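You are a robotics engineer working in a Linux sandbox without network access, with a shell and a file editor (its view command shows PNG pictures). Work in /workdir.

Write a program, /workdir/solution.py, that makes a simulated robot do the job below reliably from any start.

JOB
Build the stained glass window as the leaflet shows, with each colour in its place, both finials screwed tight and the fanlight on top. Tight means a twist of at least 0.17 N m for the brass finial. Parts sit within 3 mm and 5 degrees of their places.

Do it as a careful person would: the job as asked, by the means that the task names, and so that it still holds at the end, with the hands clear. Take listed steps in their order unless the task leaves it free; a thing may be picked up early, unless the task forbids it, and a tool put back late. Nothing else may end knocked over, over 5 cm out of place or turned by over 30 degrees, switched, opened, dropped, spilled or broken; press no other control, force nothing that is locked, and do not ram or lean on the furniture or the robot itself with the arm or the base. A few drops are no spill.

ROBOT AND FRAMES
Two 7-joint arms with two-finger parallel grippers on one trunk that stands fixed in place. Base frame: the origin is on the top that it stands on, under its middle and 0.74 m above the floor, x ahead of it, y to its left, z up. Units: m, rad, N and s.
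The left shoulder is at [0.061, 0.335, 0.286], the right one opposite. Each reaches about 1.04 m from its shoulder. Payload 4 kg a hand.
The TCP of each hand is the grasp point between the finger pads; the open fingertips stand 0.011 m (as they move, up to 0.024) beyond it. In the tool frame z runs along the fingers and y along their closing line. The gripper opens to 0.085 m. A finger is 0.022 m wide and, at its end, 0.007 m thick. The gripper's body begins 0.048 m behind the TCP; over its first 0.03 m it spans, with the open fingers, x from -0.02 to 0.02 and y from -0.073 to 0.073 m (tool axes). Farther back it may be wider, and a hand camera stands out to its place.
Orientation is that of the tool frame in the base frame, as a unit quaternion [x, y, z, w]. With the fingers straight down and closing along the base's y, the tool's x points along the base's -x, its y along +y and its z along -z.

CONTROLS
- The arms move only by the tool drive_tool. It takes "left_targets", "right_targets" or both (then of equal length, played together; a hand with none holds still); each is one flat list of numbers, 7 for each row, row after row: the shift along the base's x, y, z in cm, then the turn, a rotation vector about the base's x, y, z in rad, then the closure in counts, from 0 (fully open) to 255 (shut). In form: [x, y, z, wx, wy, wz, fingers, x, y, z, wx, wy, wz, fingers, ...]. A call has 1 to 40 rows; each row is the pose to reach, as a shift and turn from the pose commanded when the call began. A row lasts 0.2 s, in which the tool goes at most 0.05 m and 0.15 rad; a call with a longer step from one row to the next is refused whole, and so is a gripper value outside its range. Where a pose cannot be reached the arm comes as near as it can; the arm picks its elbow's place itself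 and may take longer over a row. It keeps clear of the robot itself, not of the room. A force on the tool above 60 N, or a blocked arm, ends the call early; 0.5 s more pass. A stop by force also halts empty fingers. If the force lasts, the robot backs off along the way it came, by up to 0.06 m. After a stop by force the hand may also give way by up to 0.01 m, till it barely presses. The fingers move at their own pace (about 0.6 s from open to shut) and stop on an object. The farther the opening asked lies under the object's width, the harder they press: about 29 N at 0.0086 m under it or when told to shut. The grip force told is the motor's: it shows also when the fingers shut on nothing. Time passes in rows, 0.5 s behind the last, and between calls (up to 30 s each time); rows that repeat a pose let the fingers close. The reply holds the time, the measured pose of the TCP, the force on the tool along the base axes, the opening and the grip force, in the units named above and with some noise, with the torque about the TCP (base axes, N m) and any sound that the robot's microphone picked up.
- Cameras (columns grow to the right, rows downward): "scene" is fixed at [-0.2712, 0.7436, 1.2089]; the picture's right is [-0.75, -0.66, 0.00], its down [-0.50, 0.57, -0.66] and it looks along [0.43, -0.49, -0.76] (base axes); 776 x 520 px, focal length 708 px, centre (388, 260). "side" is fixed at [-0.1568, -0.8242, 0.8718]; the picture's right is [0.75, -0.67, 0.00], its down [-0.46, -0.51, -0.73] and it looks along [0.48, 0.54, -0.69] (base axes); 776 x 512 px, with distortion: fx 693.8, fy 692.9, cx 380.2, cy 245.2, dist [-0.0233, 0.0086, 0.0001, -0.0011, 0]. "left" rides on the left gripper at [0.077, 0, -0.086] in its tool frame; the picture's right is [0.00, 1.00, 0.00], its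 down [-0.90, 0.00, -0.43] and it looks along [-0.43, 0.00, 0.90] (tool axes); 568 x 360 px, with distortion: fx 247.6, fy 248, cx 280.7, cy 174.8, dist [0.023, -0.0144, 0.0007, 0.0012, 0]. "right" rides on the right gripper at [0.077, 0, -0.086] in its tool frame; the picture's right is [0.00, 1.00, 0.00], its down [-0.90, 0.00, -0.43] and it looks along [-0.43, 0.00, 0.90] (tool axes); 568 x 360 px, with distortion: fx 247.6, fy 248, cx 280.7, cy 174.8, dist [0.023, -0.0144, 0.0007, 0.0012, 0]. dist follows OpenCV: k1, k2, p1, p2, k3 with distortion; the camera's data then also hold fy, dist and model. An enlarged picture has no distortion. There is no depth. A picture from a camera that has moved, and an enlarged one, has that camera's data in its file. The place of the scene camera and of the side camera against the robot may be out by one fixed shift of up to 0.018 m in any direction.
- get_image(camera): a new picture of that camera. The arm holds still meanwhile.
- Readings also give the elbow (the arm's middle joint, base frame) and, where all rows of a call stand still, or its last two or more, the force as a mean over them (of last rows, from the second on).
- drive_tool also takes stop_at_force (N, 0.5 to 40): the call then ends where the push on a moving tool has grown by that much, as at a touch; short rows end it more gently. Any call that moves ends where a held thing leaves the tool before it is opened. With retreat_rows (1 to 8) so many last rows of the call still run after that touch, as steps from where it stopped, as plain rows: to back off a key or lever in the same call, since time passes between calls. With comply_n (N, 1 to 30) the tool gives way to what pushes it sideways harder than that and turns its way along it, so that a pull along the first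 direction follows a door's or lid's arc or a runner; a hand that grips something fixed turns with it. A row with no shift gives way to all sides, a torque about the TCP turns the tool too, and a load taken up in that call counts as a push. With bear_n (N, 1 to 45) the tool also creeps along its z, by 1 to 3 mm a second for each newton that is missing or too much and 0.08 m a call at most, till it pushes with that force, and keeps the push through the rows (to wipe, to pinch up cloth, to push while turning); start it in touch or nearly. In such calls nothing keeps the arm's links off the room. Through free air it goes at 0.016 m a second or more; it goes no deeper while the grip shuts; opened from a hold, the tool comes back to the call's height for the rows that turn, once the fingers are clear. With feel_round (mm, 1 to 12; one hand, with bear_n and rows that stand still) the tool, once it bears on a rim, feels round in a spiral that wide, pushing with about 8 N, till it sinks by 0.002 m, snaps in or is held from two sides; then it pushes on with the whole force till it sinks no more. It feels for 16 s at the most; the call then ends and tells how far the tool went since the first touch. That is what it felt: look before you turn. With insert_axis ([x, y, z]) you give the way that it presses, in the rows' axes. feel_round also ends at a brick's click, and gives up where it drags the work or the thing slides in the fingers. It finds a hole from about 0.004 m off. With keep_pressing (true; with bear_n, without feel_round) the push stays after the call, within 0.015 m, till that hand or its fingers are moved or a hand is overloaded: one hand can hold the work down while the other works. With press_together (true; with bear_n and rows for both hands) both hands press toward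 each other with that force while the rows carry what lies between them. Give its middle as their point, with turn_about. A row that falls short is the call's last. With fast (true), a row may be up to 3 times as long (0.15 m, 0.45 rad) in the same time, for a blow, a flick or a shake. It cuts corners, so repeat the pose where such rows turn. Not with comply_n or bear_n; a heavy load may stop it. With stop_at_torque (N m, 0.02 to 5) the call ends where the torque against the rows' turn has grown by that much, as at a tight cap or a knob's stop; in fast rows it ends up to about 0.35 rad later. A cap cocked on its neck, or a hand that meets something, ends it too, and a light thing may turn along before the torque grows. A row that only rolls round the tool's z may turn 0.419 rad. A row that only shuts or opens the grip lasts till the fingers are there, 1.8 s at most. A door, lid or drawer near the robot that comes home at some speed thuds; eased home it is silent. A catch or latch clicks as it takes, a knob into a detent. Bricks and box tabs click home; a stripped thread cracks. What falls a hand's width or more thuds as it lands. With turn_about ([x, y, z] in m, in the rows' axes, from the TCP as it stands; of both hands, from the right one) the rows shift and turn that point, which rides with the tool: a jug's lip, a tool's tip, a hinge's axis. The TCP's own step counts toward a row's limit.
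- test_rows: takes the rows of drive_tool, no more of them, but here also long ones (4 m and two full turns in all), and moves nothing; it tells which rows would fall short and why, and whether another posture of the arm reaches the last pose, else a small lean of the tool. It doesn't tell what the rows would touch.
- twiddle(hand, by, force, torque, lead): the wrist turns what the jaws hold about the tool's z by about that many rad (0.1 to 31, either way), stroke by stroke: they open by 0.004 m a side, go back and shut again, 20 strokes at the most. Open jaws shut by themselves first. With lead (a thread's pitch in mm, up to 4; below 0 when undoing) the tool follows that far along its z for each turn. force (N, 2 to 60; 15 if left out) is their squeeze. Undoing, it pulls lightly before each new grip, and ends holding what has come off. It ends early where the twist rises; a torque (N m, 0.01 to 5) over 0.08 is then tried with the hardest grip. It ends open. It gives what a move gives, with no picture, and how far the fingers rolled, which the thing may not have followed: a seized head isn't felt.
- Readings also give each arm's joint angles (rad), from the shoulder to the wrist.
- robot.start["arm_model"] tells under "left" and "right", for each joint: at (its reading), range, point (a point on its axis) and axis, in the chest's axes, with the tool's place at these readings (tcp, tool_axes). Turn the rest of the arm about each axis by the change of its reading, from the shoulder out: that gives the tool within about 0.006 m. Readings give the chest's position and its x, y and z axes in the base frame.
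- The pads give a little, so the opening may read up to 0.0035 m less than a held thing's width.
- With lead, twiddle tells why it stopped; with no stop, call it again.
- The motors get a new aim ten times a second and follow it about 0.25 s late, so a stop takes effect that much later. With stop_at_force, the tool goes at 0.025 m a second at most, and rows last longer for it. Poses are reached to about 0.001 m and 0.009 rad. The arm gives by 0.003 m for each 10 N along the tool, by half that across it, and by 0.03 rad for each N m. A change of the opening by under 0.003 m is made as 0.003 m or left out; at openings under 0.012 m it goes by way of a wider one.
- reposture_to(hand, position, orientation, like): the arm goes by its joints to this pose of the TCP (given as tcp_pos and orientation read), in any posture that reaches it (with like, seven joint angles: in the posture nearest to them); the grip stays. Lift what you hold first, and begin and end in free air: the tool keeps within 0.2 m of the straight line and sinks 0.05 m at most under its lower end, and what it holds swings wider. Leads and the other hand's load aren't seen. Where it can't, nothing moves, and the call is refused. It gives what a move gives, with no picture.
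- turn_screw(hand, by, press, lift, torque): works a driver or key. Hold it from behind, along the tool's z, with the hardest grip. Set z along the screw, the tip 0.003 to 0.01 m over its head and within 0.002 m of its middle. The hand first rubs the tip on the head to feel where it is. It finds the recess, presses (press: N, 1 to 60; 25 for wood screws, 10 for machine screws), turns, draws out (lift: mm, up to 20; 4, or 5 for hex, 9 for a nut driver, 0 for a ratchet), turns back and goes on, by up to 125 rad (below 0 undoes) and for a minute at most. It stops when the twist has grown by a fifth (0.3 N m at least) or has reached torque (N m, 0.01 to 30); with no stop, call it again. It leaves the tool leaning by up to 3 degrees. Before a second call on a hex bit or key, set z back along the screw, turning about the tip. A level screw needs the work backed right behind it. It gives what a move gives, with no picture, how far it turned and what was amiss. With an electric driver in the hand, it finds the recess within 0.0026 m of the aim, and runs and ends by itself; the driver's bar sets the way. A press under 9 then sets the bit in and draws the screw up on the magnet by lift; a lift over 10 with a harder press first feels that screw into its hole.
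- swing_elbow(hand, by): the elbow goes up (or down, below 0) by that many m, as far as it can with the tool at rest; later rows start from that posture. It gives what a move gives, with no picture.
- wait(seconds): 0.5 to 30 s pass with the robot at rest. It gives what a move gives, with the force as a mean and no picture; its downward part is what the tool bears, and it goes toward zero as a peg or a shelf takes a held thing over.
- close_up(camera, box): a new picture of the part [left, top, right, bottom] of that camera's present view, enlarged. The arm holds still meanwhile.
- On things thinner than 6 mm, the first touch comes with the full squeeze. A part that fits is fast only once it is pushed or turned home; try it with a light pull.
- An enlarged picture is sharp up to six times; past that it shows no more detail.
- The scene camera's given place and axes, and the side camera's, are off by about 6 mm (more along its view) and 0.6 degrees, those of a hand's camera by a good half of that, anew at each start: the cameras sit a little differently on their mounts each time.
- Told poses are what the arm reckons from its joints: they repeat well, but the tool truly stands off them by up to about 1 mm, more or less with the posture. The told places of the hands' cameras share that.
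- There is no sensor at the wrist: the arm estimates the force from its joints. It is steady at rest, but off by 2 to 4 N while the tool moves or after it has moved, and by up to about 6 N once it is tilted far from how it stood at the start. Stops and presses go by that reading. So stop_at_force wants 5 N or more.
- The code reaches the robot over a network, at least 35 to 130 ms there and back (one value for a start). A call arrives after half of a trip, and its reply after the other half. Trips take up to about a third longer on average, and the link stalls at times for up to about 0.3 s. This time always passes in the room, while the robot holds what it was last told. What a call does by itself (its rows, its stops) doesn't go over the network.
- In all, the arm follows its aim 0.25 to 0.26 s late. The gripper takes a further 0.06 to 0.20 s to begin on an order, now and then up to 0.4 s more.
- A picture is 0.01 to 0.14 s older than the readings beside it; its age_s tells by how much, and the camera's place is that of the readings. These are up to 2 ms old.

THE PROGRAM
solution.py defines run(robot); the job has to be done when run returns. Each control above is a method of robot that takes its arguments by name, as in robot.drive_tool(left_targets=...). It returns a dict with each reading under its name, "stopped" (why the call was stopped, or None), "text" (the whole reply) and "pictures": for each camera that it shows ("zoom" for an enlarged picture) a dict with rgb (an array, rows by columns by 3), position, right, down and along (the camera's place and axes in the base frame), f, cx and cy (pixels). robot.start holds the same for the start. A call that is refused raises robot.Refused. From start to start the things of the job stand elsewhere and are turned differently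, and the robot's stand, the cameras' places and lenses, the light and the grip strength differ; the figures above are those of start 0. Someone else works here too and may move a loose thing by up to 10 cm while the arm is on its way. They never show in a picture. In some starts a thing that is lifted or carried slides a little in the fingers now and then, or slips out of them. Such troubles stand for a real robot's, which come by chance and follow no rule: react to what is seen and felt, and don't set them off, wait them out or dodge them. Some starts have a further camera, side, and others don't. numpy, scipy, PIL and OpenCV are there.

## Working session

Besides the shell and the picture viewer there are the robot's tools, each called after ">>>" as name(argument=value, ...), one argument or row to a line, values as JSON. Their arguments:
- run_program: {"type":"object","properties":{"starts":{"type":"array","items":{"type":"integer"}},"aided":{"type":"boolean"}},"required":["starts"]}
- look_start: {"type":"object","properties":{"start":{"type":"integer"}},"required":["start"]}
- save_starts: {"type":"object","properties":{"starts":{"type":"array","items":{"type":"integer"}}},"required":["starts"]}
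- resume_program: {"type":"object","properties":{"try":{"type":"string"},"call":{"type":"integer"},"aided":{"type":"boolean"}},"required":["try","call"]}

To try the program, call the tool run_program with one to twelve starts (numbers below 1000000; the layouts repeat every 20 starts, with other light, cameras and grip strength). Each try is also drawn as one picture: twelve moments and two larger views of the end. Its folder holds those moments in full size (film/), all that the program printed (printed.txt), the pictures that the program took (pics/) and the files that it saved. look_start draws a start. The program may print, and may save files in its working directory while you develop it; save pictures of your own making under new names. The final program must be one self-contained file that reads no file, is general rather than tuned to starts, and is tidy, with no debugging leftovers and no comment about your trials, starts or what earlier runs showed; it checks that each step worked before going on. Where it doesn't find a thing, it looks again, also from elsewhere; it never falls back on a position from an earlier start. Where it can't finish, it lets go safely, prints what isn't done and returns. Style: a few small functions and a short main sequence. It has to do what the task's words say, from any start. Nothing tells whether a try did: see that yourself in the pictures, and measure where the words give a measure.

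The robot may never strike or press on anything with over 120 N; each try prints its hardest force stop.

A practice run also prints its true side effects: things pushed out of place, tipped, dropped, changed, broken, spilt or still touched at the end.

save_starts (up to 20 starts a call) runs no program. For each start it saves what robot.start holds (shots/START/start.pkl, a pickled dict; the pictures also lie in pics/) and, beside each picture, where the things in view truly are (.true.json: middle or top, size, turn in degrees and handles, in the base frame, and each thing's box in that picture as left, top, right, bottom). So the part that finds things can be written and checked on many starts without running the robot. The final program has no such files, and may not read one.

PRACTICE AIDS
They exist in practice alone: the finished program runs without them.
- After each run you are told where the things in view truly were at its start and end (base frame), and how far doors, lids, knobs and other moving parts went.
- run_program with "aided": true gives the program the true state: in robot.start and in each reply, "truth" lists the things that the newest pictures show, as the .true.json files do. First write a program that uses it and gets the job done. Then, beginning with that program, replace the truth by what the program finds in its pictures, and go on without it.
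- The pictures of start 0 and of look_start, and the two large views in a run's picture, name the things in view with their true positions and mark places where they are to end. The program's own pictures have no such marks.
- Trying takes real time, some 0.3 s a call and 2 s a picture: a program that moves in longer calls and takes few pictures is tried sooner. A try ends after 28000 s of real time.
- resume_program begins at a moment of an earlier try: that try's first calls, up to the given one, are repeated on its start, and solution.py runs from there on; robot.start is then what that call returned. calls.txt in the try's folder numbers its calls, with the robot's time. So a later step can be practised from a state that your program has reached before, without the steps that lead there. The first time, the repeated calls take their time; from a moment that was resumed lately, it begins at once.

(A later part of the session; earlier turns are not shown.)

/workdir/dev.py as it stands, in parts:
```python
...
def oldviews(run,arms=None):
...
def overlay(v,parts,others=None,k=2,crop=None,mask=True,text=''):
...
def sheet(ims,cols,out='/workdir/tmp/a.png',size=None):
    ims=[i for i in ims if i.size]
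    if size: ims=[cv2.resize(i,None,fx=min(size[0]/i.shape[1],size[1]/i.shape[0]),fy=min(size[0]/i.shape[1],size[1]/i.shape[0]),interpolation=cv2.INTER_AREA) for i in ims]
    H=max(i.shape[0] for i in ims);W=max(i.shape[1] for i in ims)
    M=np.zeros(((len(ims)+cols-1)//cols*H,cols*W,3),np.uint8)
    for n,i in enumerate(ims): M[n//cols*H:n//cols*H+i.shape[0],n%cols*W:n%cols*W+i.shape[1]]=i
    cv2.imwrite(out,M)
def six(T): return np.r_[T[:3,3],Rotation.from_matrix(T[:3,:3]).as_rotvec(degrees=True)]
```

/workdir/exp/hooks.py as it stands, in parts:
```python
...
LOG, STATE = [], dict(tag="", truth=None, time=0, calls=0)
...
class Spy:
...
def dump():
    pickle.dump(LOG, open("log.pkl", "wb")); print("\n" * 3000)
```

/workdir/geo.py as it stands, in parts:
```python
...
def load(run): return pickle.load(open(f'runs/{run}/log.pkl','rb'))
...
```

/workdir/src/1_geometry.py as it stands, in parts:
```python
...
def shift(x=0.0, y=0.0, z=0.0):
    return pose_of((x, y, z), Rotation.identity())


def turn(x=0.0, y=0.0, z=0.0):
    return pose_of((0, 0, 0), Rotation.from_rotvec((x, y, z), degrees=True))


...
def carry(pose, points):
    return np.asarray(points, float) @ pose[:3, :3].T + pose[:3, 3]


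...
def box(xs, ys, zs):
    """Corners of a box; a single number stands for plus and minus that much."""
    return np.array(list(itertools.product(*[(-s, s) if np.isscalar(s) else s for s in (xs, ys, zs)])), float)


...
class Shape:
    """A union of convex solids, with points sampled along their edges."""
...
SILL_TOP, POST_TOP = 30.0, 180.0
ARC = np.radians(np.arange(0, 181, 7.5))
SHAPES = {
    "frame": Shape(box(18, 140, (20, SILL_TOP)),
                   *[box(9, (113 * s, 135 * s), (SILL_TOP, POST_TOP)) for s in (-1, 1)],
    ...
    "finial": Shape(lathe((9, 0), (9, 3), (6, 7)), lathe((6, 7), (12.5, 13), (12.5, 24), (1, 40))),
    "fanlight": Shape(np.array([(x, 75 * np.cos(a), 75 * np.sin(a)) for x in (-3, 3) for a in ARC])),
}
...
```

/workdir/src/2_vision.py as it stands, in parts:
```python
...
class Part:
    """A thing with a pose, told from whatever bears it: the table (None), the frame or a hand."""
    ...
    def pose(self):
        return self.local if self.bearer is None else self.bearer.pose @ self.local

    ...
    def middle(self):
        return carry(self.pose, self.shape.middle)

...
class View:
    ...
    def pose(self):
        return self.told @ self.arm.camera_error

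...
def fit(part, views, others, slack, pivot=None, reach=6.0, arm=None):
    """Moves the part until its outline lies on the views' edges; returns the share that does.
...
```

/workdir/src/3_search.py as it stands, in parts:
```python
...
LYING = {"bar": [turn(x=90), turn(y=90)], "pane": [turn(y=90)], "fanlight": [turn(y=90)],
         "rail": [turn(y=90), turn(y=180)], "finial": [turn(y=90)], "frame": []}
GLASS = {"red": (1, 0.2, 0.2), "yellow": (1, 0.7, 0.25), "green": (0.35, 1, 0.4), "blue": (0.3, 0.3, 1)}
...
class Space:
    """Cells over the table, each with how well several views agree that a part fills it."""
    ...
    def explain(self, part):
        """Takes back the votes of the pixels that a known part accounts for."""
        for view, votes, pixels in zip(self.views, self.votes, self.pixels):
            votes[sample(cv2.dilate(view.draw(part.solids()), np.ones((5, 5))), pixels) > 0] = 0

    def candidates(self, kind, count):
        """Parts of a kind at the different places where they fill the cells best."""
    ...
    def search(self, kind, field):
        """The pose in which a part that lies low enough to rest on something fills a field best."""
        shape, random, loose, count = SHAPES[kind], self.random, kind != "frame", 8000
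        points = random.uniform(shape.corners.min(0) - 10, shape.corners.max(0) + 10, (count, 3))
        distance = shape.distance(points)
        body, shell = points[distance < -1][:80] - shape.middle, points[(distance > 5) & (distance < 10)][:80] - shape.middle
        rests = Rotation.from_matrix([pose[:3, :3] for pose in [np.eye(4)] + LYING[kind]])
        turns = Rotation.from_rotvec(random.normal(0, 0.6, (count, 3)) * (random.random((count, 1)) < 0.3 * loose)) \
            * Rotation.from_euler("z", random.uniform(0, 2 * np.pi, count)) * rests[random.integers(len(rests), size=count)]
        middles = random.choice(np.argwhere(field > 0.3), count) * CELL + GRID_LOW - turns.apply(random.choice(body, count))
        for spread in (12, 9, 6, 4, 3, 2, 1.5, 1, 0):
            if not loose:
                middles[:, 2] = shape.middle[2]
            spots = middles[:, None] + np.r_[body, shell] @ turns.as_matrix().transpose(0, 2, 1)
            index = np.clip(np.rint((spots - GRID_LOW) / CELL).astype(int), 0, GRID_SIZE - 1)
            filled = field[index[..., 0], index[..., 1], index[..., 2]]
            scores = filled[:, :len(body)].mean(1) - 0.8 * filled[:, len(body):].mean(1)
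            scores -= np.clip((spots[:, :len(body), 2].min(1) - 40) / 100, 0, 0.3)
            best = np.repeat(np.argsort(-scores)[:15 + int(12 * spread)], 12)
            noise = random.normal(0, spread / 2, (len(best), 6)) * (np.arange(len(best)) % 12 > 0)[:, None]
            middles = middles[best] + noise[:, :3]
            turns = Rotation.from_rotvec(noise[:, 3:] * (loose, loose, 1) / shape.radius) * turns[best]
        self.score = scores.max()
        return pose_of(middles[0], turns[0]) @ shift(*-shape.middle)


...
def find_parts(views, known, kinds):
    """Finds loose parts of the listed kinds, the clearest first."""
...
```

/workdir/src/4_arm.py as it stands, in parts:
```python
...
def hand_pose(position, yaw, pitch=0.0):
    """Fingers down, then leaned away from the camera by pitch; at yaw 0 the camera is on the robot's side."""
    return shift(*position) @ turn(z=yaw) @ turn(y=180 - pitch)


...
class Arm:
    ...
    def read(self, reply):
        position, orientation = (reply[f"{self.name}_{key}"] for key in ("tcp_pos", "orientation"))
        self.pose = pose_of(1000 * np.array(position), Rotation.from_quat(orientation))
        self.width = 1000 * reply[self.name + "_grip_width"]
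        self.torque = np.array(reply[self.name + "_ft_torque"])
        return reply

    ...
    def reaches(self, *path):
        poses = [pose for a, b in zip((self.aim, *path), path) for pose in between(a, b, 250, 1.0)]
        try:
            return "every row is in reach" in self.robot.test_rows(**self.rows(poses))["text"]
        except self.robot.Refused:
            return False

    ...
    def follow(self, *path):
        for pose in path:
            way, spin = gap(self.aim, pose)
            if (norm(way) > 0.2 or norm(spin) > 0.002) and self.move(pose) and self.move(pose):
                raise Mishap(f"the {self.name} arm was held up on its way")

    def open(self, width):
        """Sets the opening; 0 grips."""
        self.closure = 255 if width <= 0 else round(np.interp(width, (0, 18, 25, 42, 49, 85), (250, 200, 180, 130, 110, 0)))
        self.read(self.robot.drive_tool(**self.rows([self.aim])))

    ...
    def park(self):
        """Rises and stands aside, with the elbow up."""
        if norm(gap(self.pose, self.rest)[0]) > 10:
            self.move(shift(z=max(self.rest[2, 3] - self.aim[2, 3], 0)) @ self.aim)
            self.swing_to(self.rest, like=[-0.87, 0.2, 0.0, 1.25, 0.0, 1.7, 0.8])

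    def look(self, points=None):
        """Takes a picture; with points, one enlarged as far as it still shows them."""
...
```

View /workdir/tmp/a.png

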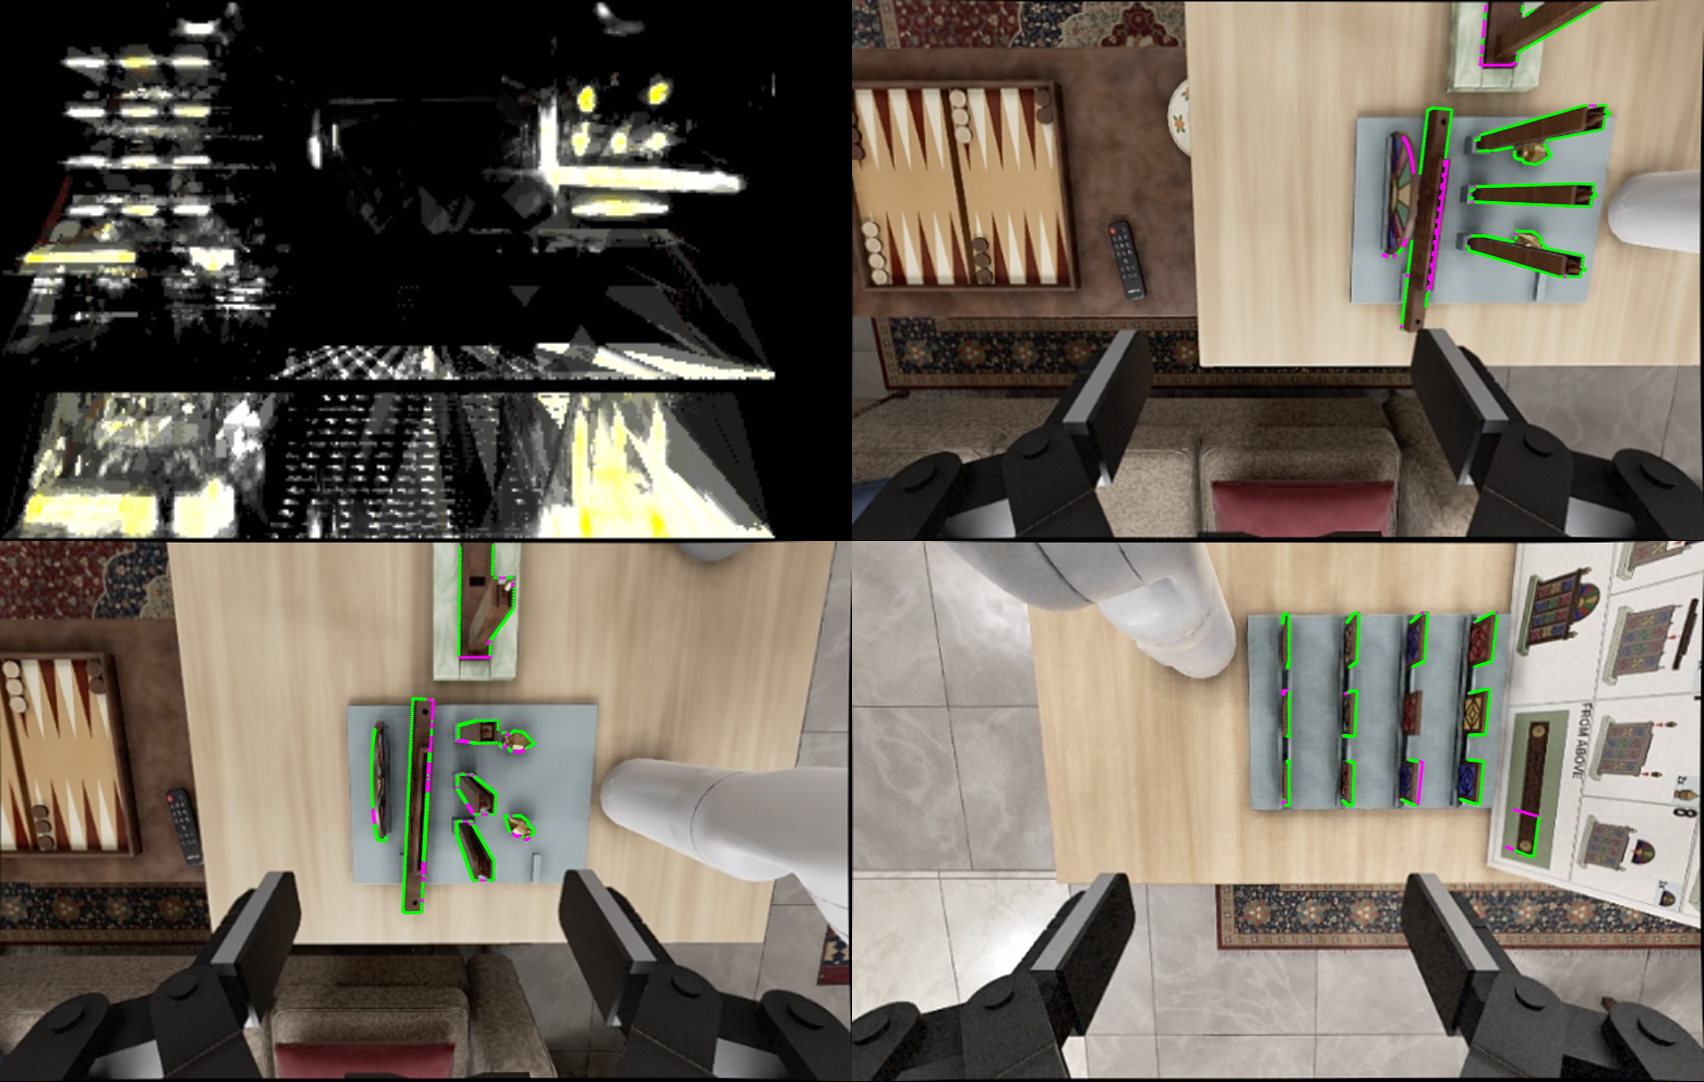

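```bash
cd /workdir && (./py tmp/t3.py 013_start2 013_start10 013_start13 > tmp/o1.txt 2>&1 &  ./py tmp/t3.py 013_start16 013_start19 > tmp/o2.txt 2>&1; wait); cat tmp/o1.txt tmp/o2.txt; python3 - <<'EOF'
import pickle
for r in ('008_start0','009_start0','010_start0'):
    L=pickle.load(open(f'/workdir/runs/{r}/log.pkl','rb'))
    print(r,[(i,e.get('tag'),e['pic']['rgb'].shape[:2],round(e['pic']['f'])) for i,e in enumerate(L) if 'pic' in e])
EOF
```

```text
013_start2 frame [389.64  34.36  -0.     0.     0.    -2.93] 0.71 1.17 [  70. -640.    0.] [666. 552.   0.] 154939
   left 0.84 [393.25  29.2    0.    -0.01   0.01  -2.72] [-2.63 -0.74 -1.97  0.28 -0.31 -0.15]
   right 0.86 [392.78  28.01   0.01  -0.    -0.01  -2.68] [ 0.14 -0.67  7.02 -0.   -0.1  -0.14]
  found 19 in 58
   finial (0.7, np.float64(0.72)) 0.71 [286.  36.  13.] up [ 0.55  0.83 -0.01]  
   fanlight (0.7, np.float64(0.77)) 0.79 [496. 317.  59.] up [-0.01  0.17  0.98]  
   finial (0.55, np.float64(0.66)) 0.67 [252. 367.  20.] up [-0.82  0.54 -0.17]  
   bar (0.5, np.float64(0.59)) 0.59 [ 548. -512.   44.] up [-0.  1. -0.]  
   rail (0.5, np.float64(0.57)) 0.57 [444. 346.  10.] up [ 0.05  0.   -1.  ]  
013_start10 frame [385.1   21.11   0.     0.     0.     1.18] 0.7 1.18 [  70. -640.    0.] [666. 544.   0.] 158402
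   left 0.87 [384.37  18.74   0.01  -0.01  -0.03   1.45] [-0.93  1.5  -3.97 -0.05 -0.03  0.09]
   right 0.87 [386.46  18.22  -0.08  -0.04  -0.06   1.45] [-0.57 -1.27 -6.32 -0.12 -0.4  -0.38]
  found 19 in 69
   finial (0.7, np.float64(0.79)) 0.8 [321. 266.  19.] up [ 0.23 -0.97 -0.02]  
   finial (0.7, np.float64(0.73)) 0.72 [269. 333.  20.] up [-0.56  0.82 -0.11]  
   pane (0.6, np.float64(0.65)) 0.79 [ 553. -551.   30.] up [-0.02 -0.11  0.99]  yellow
   pane (0.6, np.float64(0.64)) 0.69 [ 330. -423.   32.] up [-0.01  0.01  1.  ] ('green ', array([ 0.44, -2.96, -0.81])) yellow
   rail (0.55, np.float64(0.56)) 0.63 [380. 429.  18.] up [ 0.    0.07 -1.  ]  
   fanlight (0.55, np.float64(0.73)) 0.74 [495. 314.  59.] up [0.   0.15 0.99]  
   pane (0.55, np.float64(0.73)) 0.74 [ 553. -505.   33.] up [-0.04 -0.14  0.99]  yellow
013_start13 frame [ 330.33   17.79    0.     -0.     -0.   -179.57] 0.73 1.15 [  70. -640.    0.] [666. 548.   0.] 141322
   left 0.86 [328.9   19.41  -0.02   0.     0.01 179.84] [-2.14  0.49 -6.39  0.2   0.15  0.26]
   right 0.86 [ 329.7    19.84   -0.1    -0.02   -0.03 -179.99] [ 0.45  0.15 -1.45  0.21 -0.07 -0.07]
  found 19 in 74
   finial (0.7, np.float64(0.83)) 0.86 [240. 275.  25.] up [ 0.04 -0.07  1.  ]  
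   fanlight (0.7, np.float64(0.82)) 0.81 [445. 300.  57.] up [ 0.01 -0.29  0.96]  
   bar (0.6, np.float64(0.63)) 0.62 [ 503. -513.   46.] up [-0.    1.    0.03]  
   finial (0.55, np.float64(0.63)) 0.64 [275. 351.  19.] up [ 0.63  0.76 -0.14]  
   rail (0.55, np.float64(0.65)) 0.64 [281. 437.  18.] up [ 0.    0.02 -1.  ]  
013_start16 frame [382.73  18.2    0.     0.     0.   179.14] 0.73 1.2 [  70. -640.    0.] [666. 544.   0.] 160778
   left 0.86 [379.25  19.98  -0.02   0.03  -0.01 179.95] [ 2.96  1.61 -1.49 -0.05  0.05 -0.21]
   right 0.88 [379.13  19.87  -0.01   0.03  -0.02 179.94] [-0.89 -0.59  5.38 -0.18 -0.01  0.21]
  found 19 in 58
   finial (0.7, np.float64(0.84)) 0.84 [289. 275.  27.] up [ 0.04 -0.07  1.  ]  
   fanlight (0.7, np.float64(0.82)) 0.83 [494. 312.  60.] up [0.   0.05 1.  ]  
   finial (0.6, np.float64(0.65)) 0.64 [271. 354.  22.] up [-0.82 -0.56  0.1 ]  
   rail (0.55, np.float64(0.55)) 0.75 [368. 467.  22.] up [0.03 0.13 0.99]  
   pane (0.5, np.float64(0.68)) 0.68 [ 548. -310.   37.] up [ 0.48 -0.03  0.88]  yellow
   pane (0.5, np.float64(0.67)) 0.62 [ 555. -547.   30.] up [-0.02 -0.1   0.99]  yellow
013_start19 frame [379.65  22.38  -0.     0.     0.   179.77] 0.72 1.28 [  70. -640.    0.] [666. 552.   0.] 166885
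   left 0.85 [379.17  20.51  -0.07   0.07  -0.02 179.96] [-0.05 -2.07 -1.18  0.2   0.22 -0.23]
   right 0.88 [379.88  19.72  -0.09   0.04  -0.01 179.84] [ 0.46  0.8   3.94 -0.02  0.41  0.12]
  found 19 in 63
   finial (0.7, np.float64(0.72)) 0.74 [321. 222.  22.] up [ 0.01 -1.    0.06]  
   fanlight (0.6, np.float64(0.65)) 0.81 [495. 309.  60.] up [ 0.01 -0.03  1.  ]  
   bar (0.55, np.float64(0.55)) 0.55 [ 560. -513.   45.] up [ 0. -1. -0.]  
   rail (0.55, np.float64(0.64)) 0.66 [380. 431.  21.] up [-0.    0.09 -1.  ]  
   finial (0.5, np.float64(0.52)) 0.62 [295. 392.  22.] up [-0.22  0.97 -0.1 ]  
008_start0 [(0, 'rail', (360, 568), 248), (1, 'rail', (360, 568), 248), (2, '', (357, 568), 1235), (3, '', (357, 568), 1232), (4, '', (357, 568), 494), (5, 'rail', (360, 568), 248), (6, '', (357, 568), 740), (7, '', (357, 568), 990), (8, 'fan', (360, 568), 248), (9, '', (357, 568), 496), (10, 'fan', (360, 568), 248), (11, '', (357, 568), 495), (12, 'fin', (360, 568), 248), (13, '', (357, 568), 740), (14, 'fin', (360, 568), 248), (15, '', (357, 568), 741)]
009_start0 [(0, 'rail', (360, 568), 248), (1, 'rail', (360, 568), 248), (2, '', (360, 568), 248), (3, '', (520, 776), 2123), (4, '', (513, 776), 2072), (5, 'rail', (360, 568), 248), (6, '', (360, 568), 248), (7, '', (520, 776), 2832), (8, '', (513, 776), 2768), (9, 'fin', (360, 568), 248), (10, 'fin', (360, 568), 248), (11, '', (357, 568), 988), (12, '', (357, 568), 987), (13, '', (357, 568), 987), (14, '', (520, 776), 4246)]
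010_start0 [(0, '', (357, 568), 741), (1, '', (357, 568), 741), (2, '', (357, 568), 741), (3, '', (357, 568), 988), (4, 'fan', (360, 568), 248), (5, 'fan', (360, 568), 248), (6, '', (360, 568), 248), (7, '', (360, 568), 248), (8, '', (520, 776), 2123)]
```

```bash
cd /workdir && cat > tmp/t5.py <<'EOF'
from dev import *
ims=[]
for r,ids in (('008_start0',(4,6,7,9,11,13,15)),('009_start0',(3,7,13)),('010_start0',(0,8))):
    L=pickle.load(open(f'/workdir/runs/{r}/log.pkl','rb'))
    for i in ids: ims.append((255*(L[i]['pic']['rgb'][:,:,::-1]/255.)**.7).astype(np.uint8))
sheet(ims,3,size=(568,360))
EOF
./py tmp/t5.py
```

```text
(no output)
```

View /workdir/tmp/a.png

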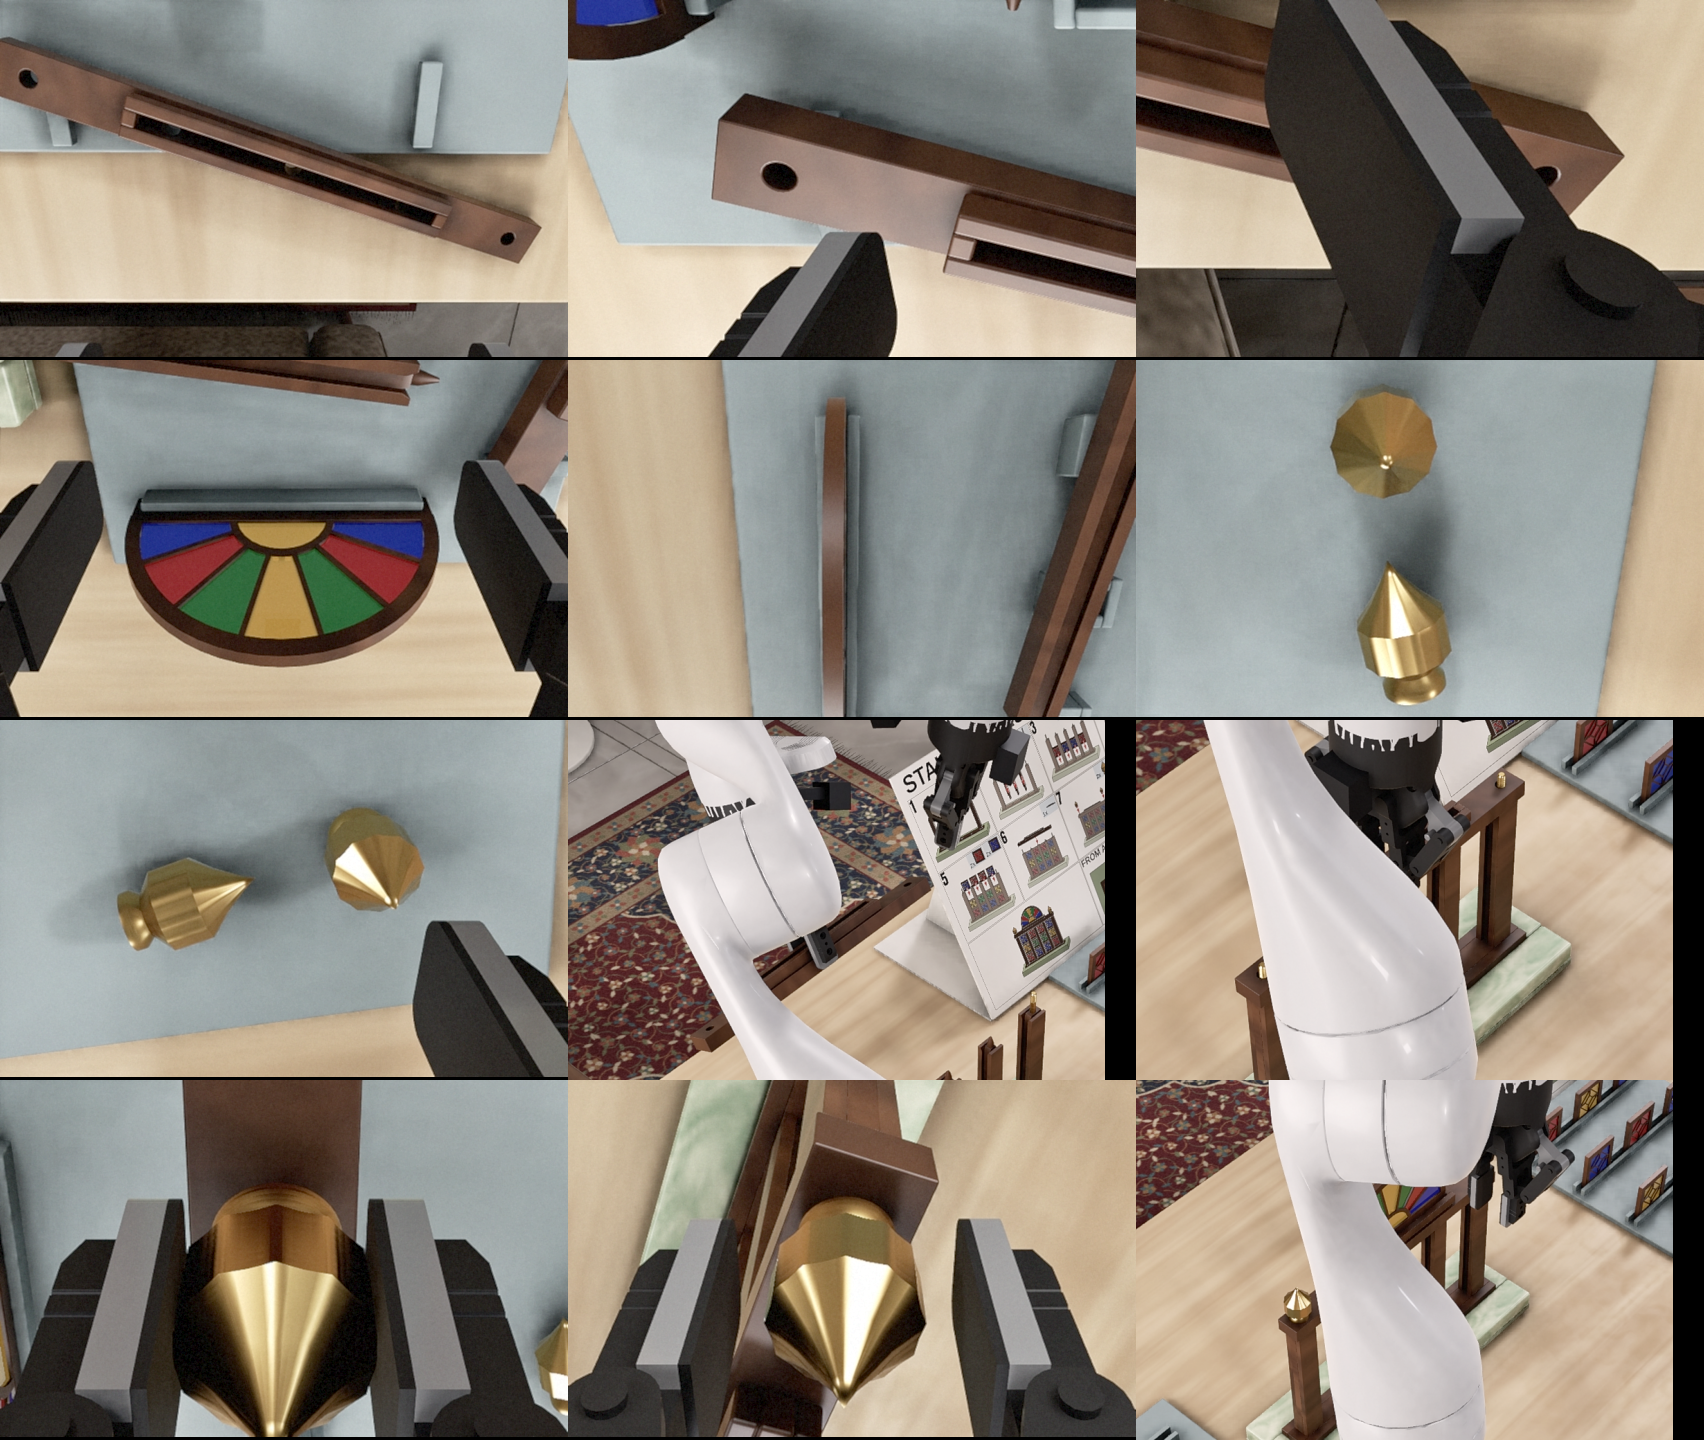

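```bash
cd /workdir && cat > tmp/t6.py <<'EOF'
from dev import *
import warnings; warnings.simplefilter('ignore')
from scipy.optimize import minimize
ims=[]
for run,x0 in (('013_start2',520),('013_start7',435),('013_start13',475),('013_start19',525),('013_start16',525),('013_start10',525)):
    V,A=oldviews(run); P,E=pickle.load(open(f'runs/{run}/found.pkl','rb'))
    for n in A: A[n].camera_error=E[n]
    V=[v for v in V if v and v.arm.name=='right' and v.pose[1,3]<-60 and v.pose[0,3]<500]
    def mos(p,s=1.):
        T=shift(p[0],-420,0)@turn(z=p[2])@turn(y=p[1])@shift(0,260,400)
        L=[]
        for v in V:
            plane=v.lens@inv(v.pose)[:3]@T@[[0,0,0],[-s,0,0],[0,-s,0],[0,0,1]]
            im=cv2.warpPerspective(np.dstack([v.rgb,1-v.masked]).astype(np.float32),plane,(int(520/s),int(420/s)),flags=cv2.INTER_LINEAR|cv2.WARP_INVERSE_MAP)
            im[im[...,3]<.99]=np.nan; L.append(im[...,:3])
        return np.array(L)
    def cost(p):
        L=mos(p,2.)[:,40:190,50:210,1]; return np.nanmean(np.nanstd(L,0))
    r=min((minimize(cost,[x0+d,28,0],method='Nelder-Mead',options=dict(initial_simplex=np.array([x0+d,28,0])+np.r_[[[0,0,0]],np.diag([8,3,2])],xatol=.2,fatol=.01)) for d in (-10,10)),key=lambda r:r.fun)
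    print(run,r.x,r.fun,len(V))
    m=np.nan_to_num(np.nanmedian(mos(r.x),0)).astype(np.uint8)[...,::-1].copy()
    for k in range(0,520,50): cv2.line(m,(k+10,412),(k+10,420),(0,0,255),1); cv2.line(m,(0,k),(8,k),(0,0,255),1)
    ims.append(m)
sheet(ims,3)
EOF
./py tmp/t6.py
```

```text
013_start2 [528.89  29.28   0.59] 6.327517986297607 8
013_start7 [442.67  29.15   1.7 ] 9.679780960083008 8
013_start13 [476.88  29.89   0.09] 4.455910682678223 8
013_start19 [541.2   29.35   0.74] 6.441567420959473 8
013_start16 [526.47  29.64   1.4 ] 4.559394836425781 8
013_start10 [528.09  30.13  -0.46] 9.040213584899902 8
```

View /workdir/tmp/a.png

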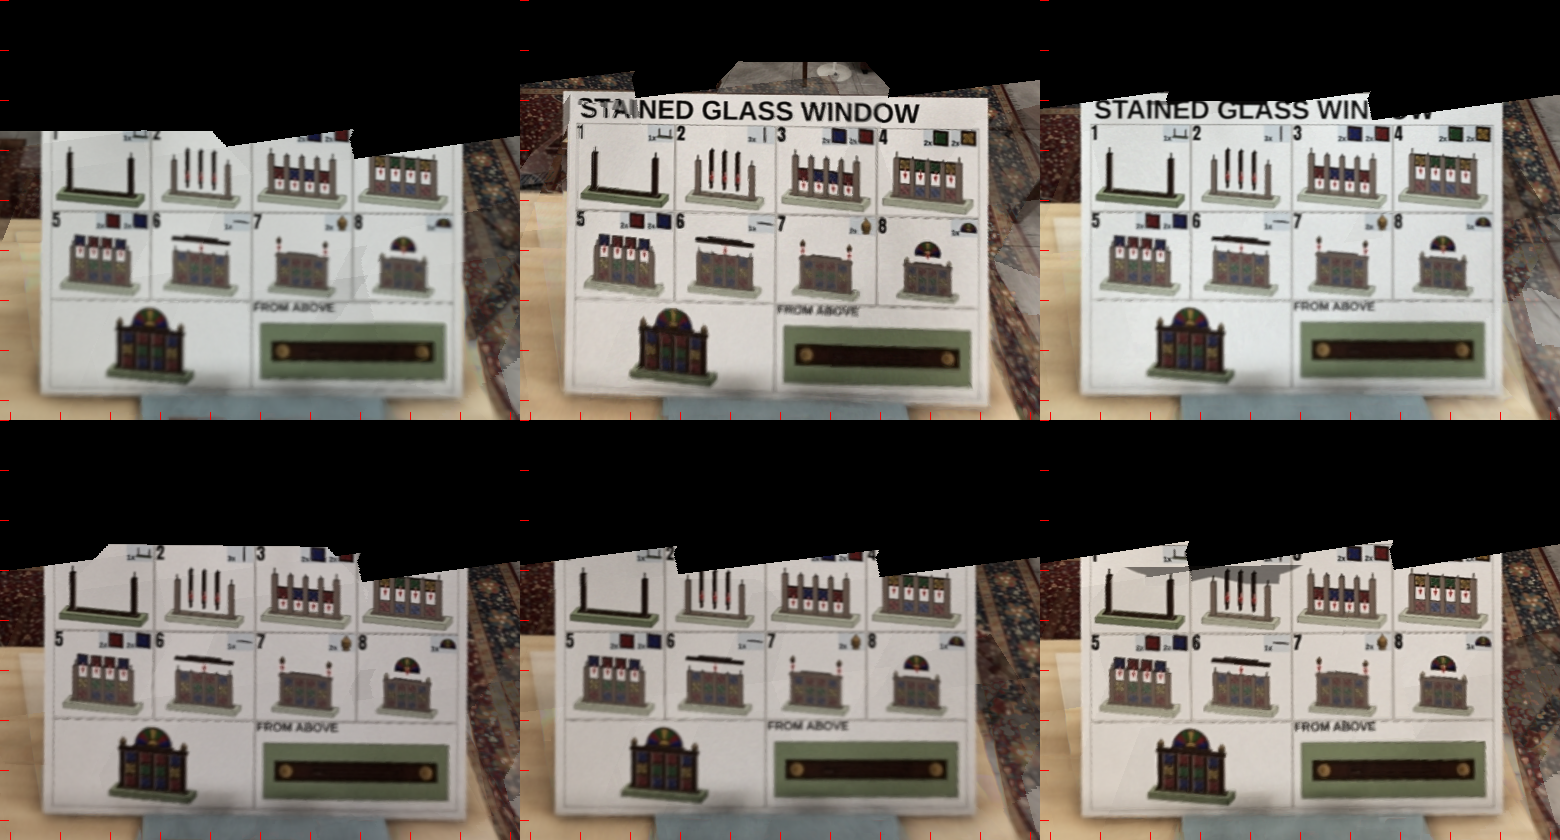

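```bash
cd /workdir && python3 - <<'EOF'
s=open('src/1_geometry.py').read()
a=s.index('    "fanlight": Shape')
s=s[:a]+'''    "fanlight": Shape(np.vstack([box(3, 75, (0,)), [(x, 75 * np.cos(a), 14 + 75 * np.sin(a)) for x in (-3, 3) for a in ARC]])),
    "slab": Shape(box(50, 165, (0, 20)), spacing=8),
    "leaflet": Shape(np.vstack([box((0, 170), 212, (0,)), box((150, 155), 212, (265,))]), spacing=8),
    "drawings": Shape(*[carry(turn(y=30), box(4, *spans)) for spans in (((68, 138), (28, 75)), ((-180, -19), (38, 59)))]),
}
'''
s=s.replace('box(18, 140, (20, SILL_TOP))','box(18, 136, (20, SILL_TOP))')
open('src/1_geometry.py','w').write(s)
s=open('src/3_search.py').read()
s=s.replace(', "finial": [turn(y=90)], "frame": []}',', "finial": [turn(y=90)]}')
s=s.replace('kind != "frame", 8000','kind in LYING, 8000').replace('+ LYING[kind]]','+ LYING.get(kind, [])]')
open('src/3_search.py','w').write(s)
EOF
cat > src/5_bench.py <<'EOF'


# ---------------------------------------------------------------- the table

class Bench:
    """What is known of the table: the frame, the parts built in, the loose ones and the things around."""

    def __init__(self, robot):
        self.arms = [Arm(robot, name) for name in ("left", "right")]
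        self.frame, self.built, self.loose, self.fixtures = None, [], [], []

    @property
    def parts(self):
        return [self.frame, self.leaflet, *self.built, *self.loose]


def sweep(arm):
    """Pictures of an arm's half of the table."""
    views = []
    for k, y in enumerate(np.linspace(470 if arm.side > 0 else 570, 30, 9)):
        x = (340, 220 if y < 230 else 150, 540)[k % 3]
        arm.follow(hand_pose((x, y * arm.side, 390), 180 - 90 * arm.side, -15))
        views.append(arm.look())
    return views


def circle(arm, frame):
    """Pictures of the frame from all round."""
    views = []
    for yaw, x, y in ((90, 100, -50), (90, -80, -50), (180, 40, 0), (270, -80, 50), (270, 100, 50)):
        arm.follow(hand_pose(frame.pose[:3, 3] + (x, y * arm.side, 290), 180 + (yaw - 180) * arm.side))
        views.append(arm.look())
    return views
EOF
cat > exp/s2.py <<'EOF'
def run(robot):
    robot = Spy(robot)
    arms = [Arm(robot, n) for n in ("left", "right")]
    try:
        for a in arms: a.park()
        V = []
        for a in arms:
            STATE["tag"] = "survey"; V += sweep(a); a.park()
        sp = Space(V); F = next(sp.candidates("frame", 1)); sp.explain(F)
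        L = Part("leaflet", next(sp.candidates("drawings", 1)).pose); print(six(F.pose), six(L.pose), sp.score)
        for a in arms:
            STATE["tag"] = "cal"
            a.follow(hand_pose((F.pose[0, 3], 100 * a.side, 390), 180 - 90 * a.side))
            V += circle(a, F); a.park()
            for reach in (9, 4): fit(F, [v for v in V if v.arm is a], [], (5, 5, .1, .02, .02, 2), arm=a, reach=reach)
        P = find_parts(V, [F, L], ['bar']*3+['pane']*12+['rail','fanlight','finial','finial'])
        pickle.dump(([(p.kind, p.pose) for p in [F, L] + P], {a.name: a.camera_error for a in arms}), open("found.pkl", "wb"))
        def around(a, point, pts, z, yaws, tag, pitch=20):
            STATE["tag"] = tag
            for yaw in yaws:
                T = hand_pose((0, 0, 0), yaw, pitch); cam = T @ a.mount; d = cam[:3, 2] * .97 - cam[:3, 1] * .2
                pos = point - d * (z + 40 - point[2]) / -d[2] - cam[:3, 3]
                g = shift(*pos) @ T
                mid = hand_pose((a.aim[:3, 3] + pos) / 2, (yaw + a.yaw) / 2); mid[2, 3] = max(mid[2, 3], 300)
                if a.reaches(mid, g): a.follow(mid, g); a.look(pts); a.yaw = yaw
                else: print("no", tag, yaw, STATE["why"][:100])
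        l, r = arms; l.yaw = r.yaw = 180
        for p in P:
            if p.kind in ("rail", "fanlight", "finial") or p.kind == "bar" and p is [q for q in P if q.kind == "bar"][0]:
                around(l, p.middle, carry(p.pose, p.shape.corners), 290, (90, 135, 180, 225, 270) [::1 if l.yaw < 180 else -1], p.kind, 0 if p.kind == "bar" else 10)
        for a in arms:
            for y in (-125, 125):
                pts = carry(F.pose, box(20, (y - 20, y + 20), (20, 206)))
                around(a, pts.mean(0) + (0, 0, 30), pts, 310, (60, 120, 180, 240, 300)[::1 if a.yaw < 180 else -1], "frame", 15)
            a.park(); a.yaw = 180
        p = max((q for q in P if q.kind == "pane"), key=lambda q: q.middle[1] - abs(q.middle[0] - 390))
        around(r, p.middle, carry(p.pose, p.shape.corners), 290, (90, 135, 180, 225, 270), "pane", 0)
    finally: dump()
EOF
./mk s2; cat > tmp/t7.py <<'EOF'
from dev import *
for run in ['013_start%d'%i for i in (2,7,10,13,16,19)]:
    V,A=oldviews(run); S=[v for v in V if v and v.tag=='survey']
    sp=Space(S); F=next(sp.candidates('frame',1)); s=sp.score; sp.explain(F)
    print(run,six(F.pose),round(s,2),[(six(p.pose)[[0,1,5]],round(sp.score,2)) for p in sp.candidates('drawings',2)])
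EOF
./py tmp/t7.py
```

```text
013_start2 [388.92  35.92  -0.     0.     0.    -3.  ] 0.71 [(array([ 528.82, -414.6 ,    0.73]), np.float32(0.59)), (array([465.37, 173.48,   0.76]), np.float32(0.43))]
013_start7 [ 278.57   18.23    0.     -0.     -0.   -179.53] 0.73 [(array([ 437.65, -419.17,    0.98]), np.float32(0.71)), (array([316.57, 276.93,   0.38]), np.float32(0.48))]
013_start10 [385.11  18.87   0.     0.     0.     1.08] 0.7 [(array([ 531.94, -416.54,   -0.27]), np.float32(0.64)), (array([462.36, 188.57,  -2.29]), np.float32(0.42))]
013_start13 [ 330.56   15.96    0.     -0.     -0.   -179.72] 0.74 [(array([ 478.35, -414.6 ,   -0.3 ]), np.float32(0.72)), (array([228.01, 453.37, -85.81]), np.float32(0.46))]
013_start16 [382.72  17.98   0.     0.     0.   179.09] 0.73 [(array([ 528.25, -406.96,    2.01]), np.float32(0.64)), (array([314.34, 457.83, -71.61]), np.float32(0.47))]
013_start19 [376.74  25.68  -0.     0.     0.    -1.46] 0.71 [(array([ 536.68, -415.29,    0.84]), np.float32(0.64)), (array([328.34, 451.94, -87.63]), np.float32(0.47))]
```

>>> run_program(
  starts=[2,13,19],
  aided=true,
)

```text
start 2: the program ran to its end; ended at 357 s after 273 calls; force stops 0; side effects: none; picture: runs/014_start2/film.png
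truly, at the start (base frame, m): orosi window frame middle [0.393, 0.028, 0.103], turned -93.0 degrees; grooved bar middle [0.39, 0.37, 0.102], turned -90.0 degrees; grooved bar middle [0.39, 0.31, 0.102], turned -90.0 degrees; grooved bar middle [0.39, 0.25, 0.102], turned -90.0 degrees; red pane middle [0.405, -0.42, 0.033], turned -90.0 degrees; blue pane middle [0.405, -0.5, 0.033], turned -90.0 degrees; blue pane middle [0.48, -0.5, 0.033], turned -90.0 degrees; red pane middle [0.48, -0.34, 0.033], turned -90.0 degrees; yellow pane middle [0.33, -0.34, 0.033], turned -90.0 degrees; green pane middle [0.255, -0.42, 0.033], turned -90.0 degrees; green pane middle [0.33, -0.42, 0.033], turned -90.0 degrees; yellow pane middle [0.48, -0.42, 0.033], turned -90.0 degrees; blue pane middle [0.405, -0.34, 0.033], turned -90.0 degrees; red pane middle [0.255, -0.34, 0.033], turned -90.0 degrees; red pane middle [0.33, -0.5, 0.033], turned -90.0 degrees; blue pane middle [0.255, -0.5, 0.033], turned -90.0 degrees
truly, at the end (base frame, m): orosi window frame middle [0.393, 0.028, 0.103], turned -93.0 degrees; grooved bar middle [0.39, 0.37, 0.102], turned -90.0 degrees; grooved bar middle [0.39, 0.31, 0.102], turned -90.0 degrees; grooved bar middle [0.39, 0.25, 0.102], turned -90.0 degrees; red pane middle [0.405, -0.42, 0.033], turned -90.0 degrees; blue pane middle [0.405, -0.5, 0.033], turned -90.0 degrees; blue pane middle [0.48, -0.5, 0.033], turned -90.0 degrees; red pane middle [0.48, -0.34, 0.033], turned -90.0 degrees; yellow pane middle [0.33, -0.34, 0.033], turned -90.0 degrees; green pane middle [0.255, -0.42, 0.033], turned -90.0 degrees; green pane middle [0.33, -0.42, 0.033], turned -90.0 degrees; yellow pane middle [0.48, -0.42, 0.033], turned -90.0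 degrees; blue pane middle [0.405, -0.34, 0.033], turned -90.0 degrees; red pane middle [0.255, -0.34, 0.033], turned -90.0 degrees; red pane middle [0.33, -0.5, 0.033], turned -90.0 degrees; blue pane middle [0.255, -0.5, 0.033], turned -90.0 degrees

start 13: the program ran to its end; ended at 331 s after 276 calls; force stops 0; side effects: none; picture: runs/014_start13/film.png
truly, at the start (base frame, m): orosi window frame middle [0.33, 0.02, 0.103], turned -90.0 degrees; grooved bar middle [0.34, 0.37, 0.102], turned -90.0 degrees; grooved bar middle [0.34, 0.31, 0.102], turned -90.0 degrees; grooved bar middle [0.34, 0.25, 0.102], turned -90.0 degrees; red pane middle [0.355, -0.42, 0.033], turned -90.0 degrees; blue pane middle [0.355, -0.5, 0.033], turned -90.0 degrees; blue pane middle [0.43, -0.5, 0.033], turned -90.0 degrees; red pane middle [0.43, -0.34, 0.033], turned -90.0 degrees; yellow pane middle [0.28, -0.34, 0.033], turned -90.0 degrees; green pane middle [0.205, -0.42, 0.033], turned -90.0 degrees; green pane middle [0.28, -0.42, 0.033], turned -90.0 degrees; yellow pane middle [0.43, -0.42, 0.033], turned -90.0 degrees; blue pane middle [0.355, -0.34, 0.033], turned -90.0 degrees; red pane middle [0.205, -0.34, 0.033], turned -90.0 degrees; red pane middle [0.28, -0.5, 0.033], turned -90.0 degrees; blue pane middle [0.204, -0.5, 0.033], turned -90.0 degrees
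truly, at the end (base frame, m): orosi window frame middle [0.33, 0.02, 0.103], turned -90.0 degrees; grooved bar middle [0.34, 0.37, 0.102], turned -90.0 degrees; grooved bar middle [0.34, 0.31, 0.102], turned -90.0 degrees; grooved bar middle [0.34, 0.25, 0.102], turned -90.0 degrees; red pane middle [0.355, -0.42, 0.033], turned -90.0 degrees; blue pane middle [0.355, -0.5, 0.033], turned -90.0 degrees; blue pane middle [0.43, -0.5, 0.033], turned -90.0 degrees; red pane middle [0.43, -0.34, 0.033], turned -90.0 degrees; yellow pane middle [0.28, -0.34, 0.033], turned -90.0 degrees; green pane middle [0.205, -0.42, 0.033], turned -90.0 degrees; green pane middle [0.28, -0.42, 0.033], turned -90.0 degrees; yellow pane middle [0.43, -0.42, 0.033], turned -90.0 degrees; blue pane middle [0.355, -0.34, 0.033], turned -90.0 degrees; red pane middle [0.205, -0.34, 0.033], turned -90.0 degrees; red pane middle [0.28, -0.5, 0.033], turned -90.0 degrees; blue pane middle [0.204, -0.5, 0.033], turned -90.0 degrees

start 19: the program ran to its end; ended at 336 s after 273 calls; force stops 0; side effects: none; picture: runs/014_start19/film.png
truly, at the start (base frame, m): orosi window frame middle [0.38, 0.02, 0.103], turned -90.0 degrees; grooved bar middle [0.39, 0.37, 0.102], turned -90.0 degrees; grooved bar middle [0.39, 0.31, 0.102], turned -90.0 degrees; grooved bar middle [0.39, 0.25, 0.102], turned -90.0 degrees; red pane middle [0.418, -0.422, 0.033], turned -90.0 degrees; blue pane middle [0.418, -0.502, 0.033], turned -90.0 degrees; blue pane middle [0.493, -0.502, 0.033], turned -90.0 degrees; red pane middle [0.493, -0.342, 0.033], turned -90.0 degrees; yellow pane middle [0.343, -0.342, 0.033], turned -90.0 degrees; green pane middle [0.267, -0.422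, 0.033], turned -90.0 degrees; green pane middle [0.343, -0.422, 0.033], turned -90.0 degrees; yellow pane middle [0.493, -0.422, 0.033], turned -90.0 degrees; blue pane middle [0.418, -0.342, 0.033], turned -90.0 degrees; red pane middle [0.267, -0.342, 0.033], turned -90.0 degrees; red pane middle [0.343, -0.502, 0.033], turned -90.0 degrees; blue pane middle [0.267, -0.502, 0.033], turned -90.0 degrees
truly, at the end (base frame, m): orosi window frame middle [0.38, 0.02, 0.103], turned -90.0 degrees; grooved bar middle [0.39, 0.37, 0.102], turned -90.0 degrees; grooved bar middle [0.39, 0.31, 0.102], turned -90.0 degrees; grooved bar middle [0.39, 0.25, 0.102], turned -90.0 degrees; red pane middle [0.418, -0.422, 0.033], turned -90.0 degrees; blue pane middle [0.418, -0.502, 0.033], turned -90.0 degrees; blue pane middle [0.493, -0.502, 0.033], turned -90.0 degrees; red pane middle [0.493, -0.342, 0.033], turned -90.0 degrees; yellow pane middle [0.343, -0.342, 0.033], turned -90.0 degrees; green pane middle [0.267, -0.422, 0.033], turned -90.0 degrees; green pane middle [0.343, -0.422, 0.033], turned -90.0 degrees; yellow pane middle [0.493, -0.422, 0.033], turned -90.0 degrees; blue pane middle [0.418, -0.342, 0.033], turned -90.0 degrees; red pane middle [0.267, -0.342, 0.033], turned -90.0 degrees; red pane middle [0.343, -0.502, 0.033], turned -90.0 degrees; blue pane middle [0.267, -0.502, 0.033], turned -90.0 degrees
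```

```bash
cd /workdir && for s in 2 13 19; do grep -v '^$' runs/014_start$s/printed.txt | head -20; done; cat >> dev.py <<'EOF'
def load(run):
    V,A=oldviews(run); P,E=pickle.load(open(f'/workdir/runs/{run}/found.pkl','rb'))
    for n in A: A[n].camera_error=E[n]
    return [v for v in V if v],A,[Part(k,p) for k,p in P]
EOF
cat > tmp/t8.py <<'EOF'
from dev import *
import sys
ims=[]
for run in ('014_start2','014_start13','014_start19'):
    V,A,P=load(run)
    print(run,[(p.kind,p.middle.round(0),p.pose[:3,2]) for p in P if p.kind in('rail','fanlight','finial','bar')],len(P))
    ims+=[overlay(v,P[:1]+P[2:],k=1) for v in V if v.tag==sys.argv[1]][:4]
sheet(ims,3,size=(568,360))
EOF
./py tmp/t8.py rail
```

```text
[388.98  32.4   -0.     0.     0.    -3.02] [ 528.65 -414.62   -0.      0.      0.      1.11] 0.60252154
no frame 240 right hand would fall short: row 2 (row 2: joint 6 at its end (1 is at the shoulder); short by 0.005
   #252 t=334.0 drive_tool  ['right hand out of reach, approached as far as the arm can: row 3 (row 3: joint 6 at its end (1 is at the shoulder); short by 0.034 m and 0.035 rad)']
[ 330.71   18.01   -0.     -0.     -0.   -179.79] [ 476.47 -415.14   -0.      0.      0.      0.99] 0.6763234
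[ 379.99   19.88   -0.     -0.     -0.   -179.99] [ 536.7  -415.31   -0.      0.      0.      0.78] 0.6659339
   #213 t=271.2 drive_tool  ['left hand out of reach, approached as far as the arm can: row 4 (row 4: joint 6 at its end (1 is at the shoulder); short by 0.011 m and 0.035 rad)']
no frame 240 right hand would fall short: row 2 (row 2: joint 6 at its end (1 is at the shoulder); short by 0.002
014_start2 [('finial', array([286.,  36.,  13.]), array([ 0.55,  0.84, -0.02])), ('fanlight', array([495., 316.,  52.]), array([-0.  ,  0.16,  0.99])), ('finial', array([252., 368.,  20.]), array([-0.84,  0.52, -0.16])), ('bar', array([390., 371., 102.]), array([0.  , 0.01, 1.  ])), ('bar', array([390., 251., 101.]), array([-0.,  0.,  1.])), ('rail', array([447., 401.,  10.]), array([ 0.08, -0.01, -1.  ])), ('bar', array([390., 311., 101.]), array([-0.01,  0.  ,  1.  ]))] 21
014_start13 [('finial', array([239., 275.,  26.]), array([ 0.04, -0.07,  1.  ])), ('rail', array([281., 437.,  27.]), array([ 0.  , -0.05,  1.  ])), ('fanlight', array([445., 312.,  51.]), array([0.01, 0.06, 1.  ])), ('bar', array([340., 370., 100.]), array([-0.01,  0.  ,  1.  ])), ('bar', array([340., 250., 102.]), array([ 0., -0.,  1.])), ('bar', array([340., 311., 102.]), array([0., 0., 1.])), ('finial', array([275., 351.,  20.]), array([ 0.63,  0.76, -0.17]))] 21
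014_start19 [('fanlight', array([495., 315.,  53.]), array([-0.  ,  0.13,  0.99])), ('finial', array([320., 222.,  22.]), array([ 0.01, -1.  ,  0.04])), ('bar', array([390., 251., 103.]), array([-0.,  0.,  1.])), ('rail', array([379., 431.,  20.]), array([ 0.  ,  0.09, -1.  ])), ('finial', array([296., 387.,  17.]), array([ 0.  , -0.97,  0.23])), ('bar', array([389., 371.,  99.]), array([-0., -0.,  1.])), ('bar', array([389., 311., 101.]), array([-0.,  0.,  1.]))] 21
```

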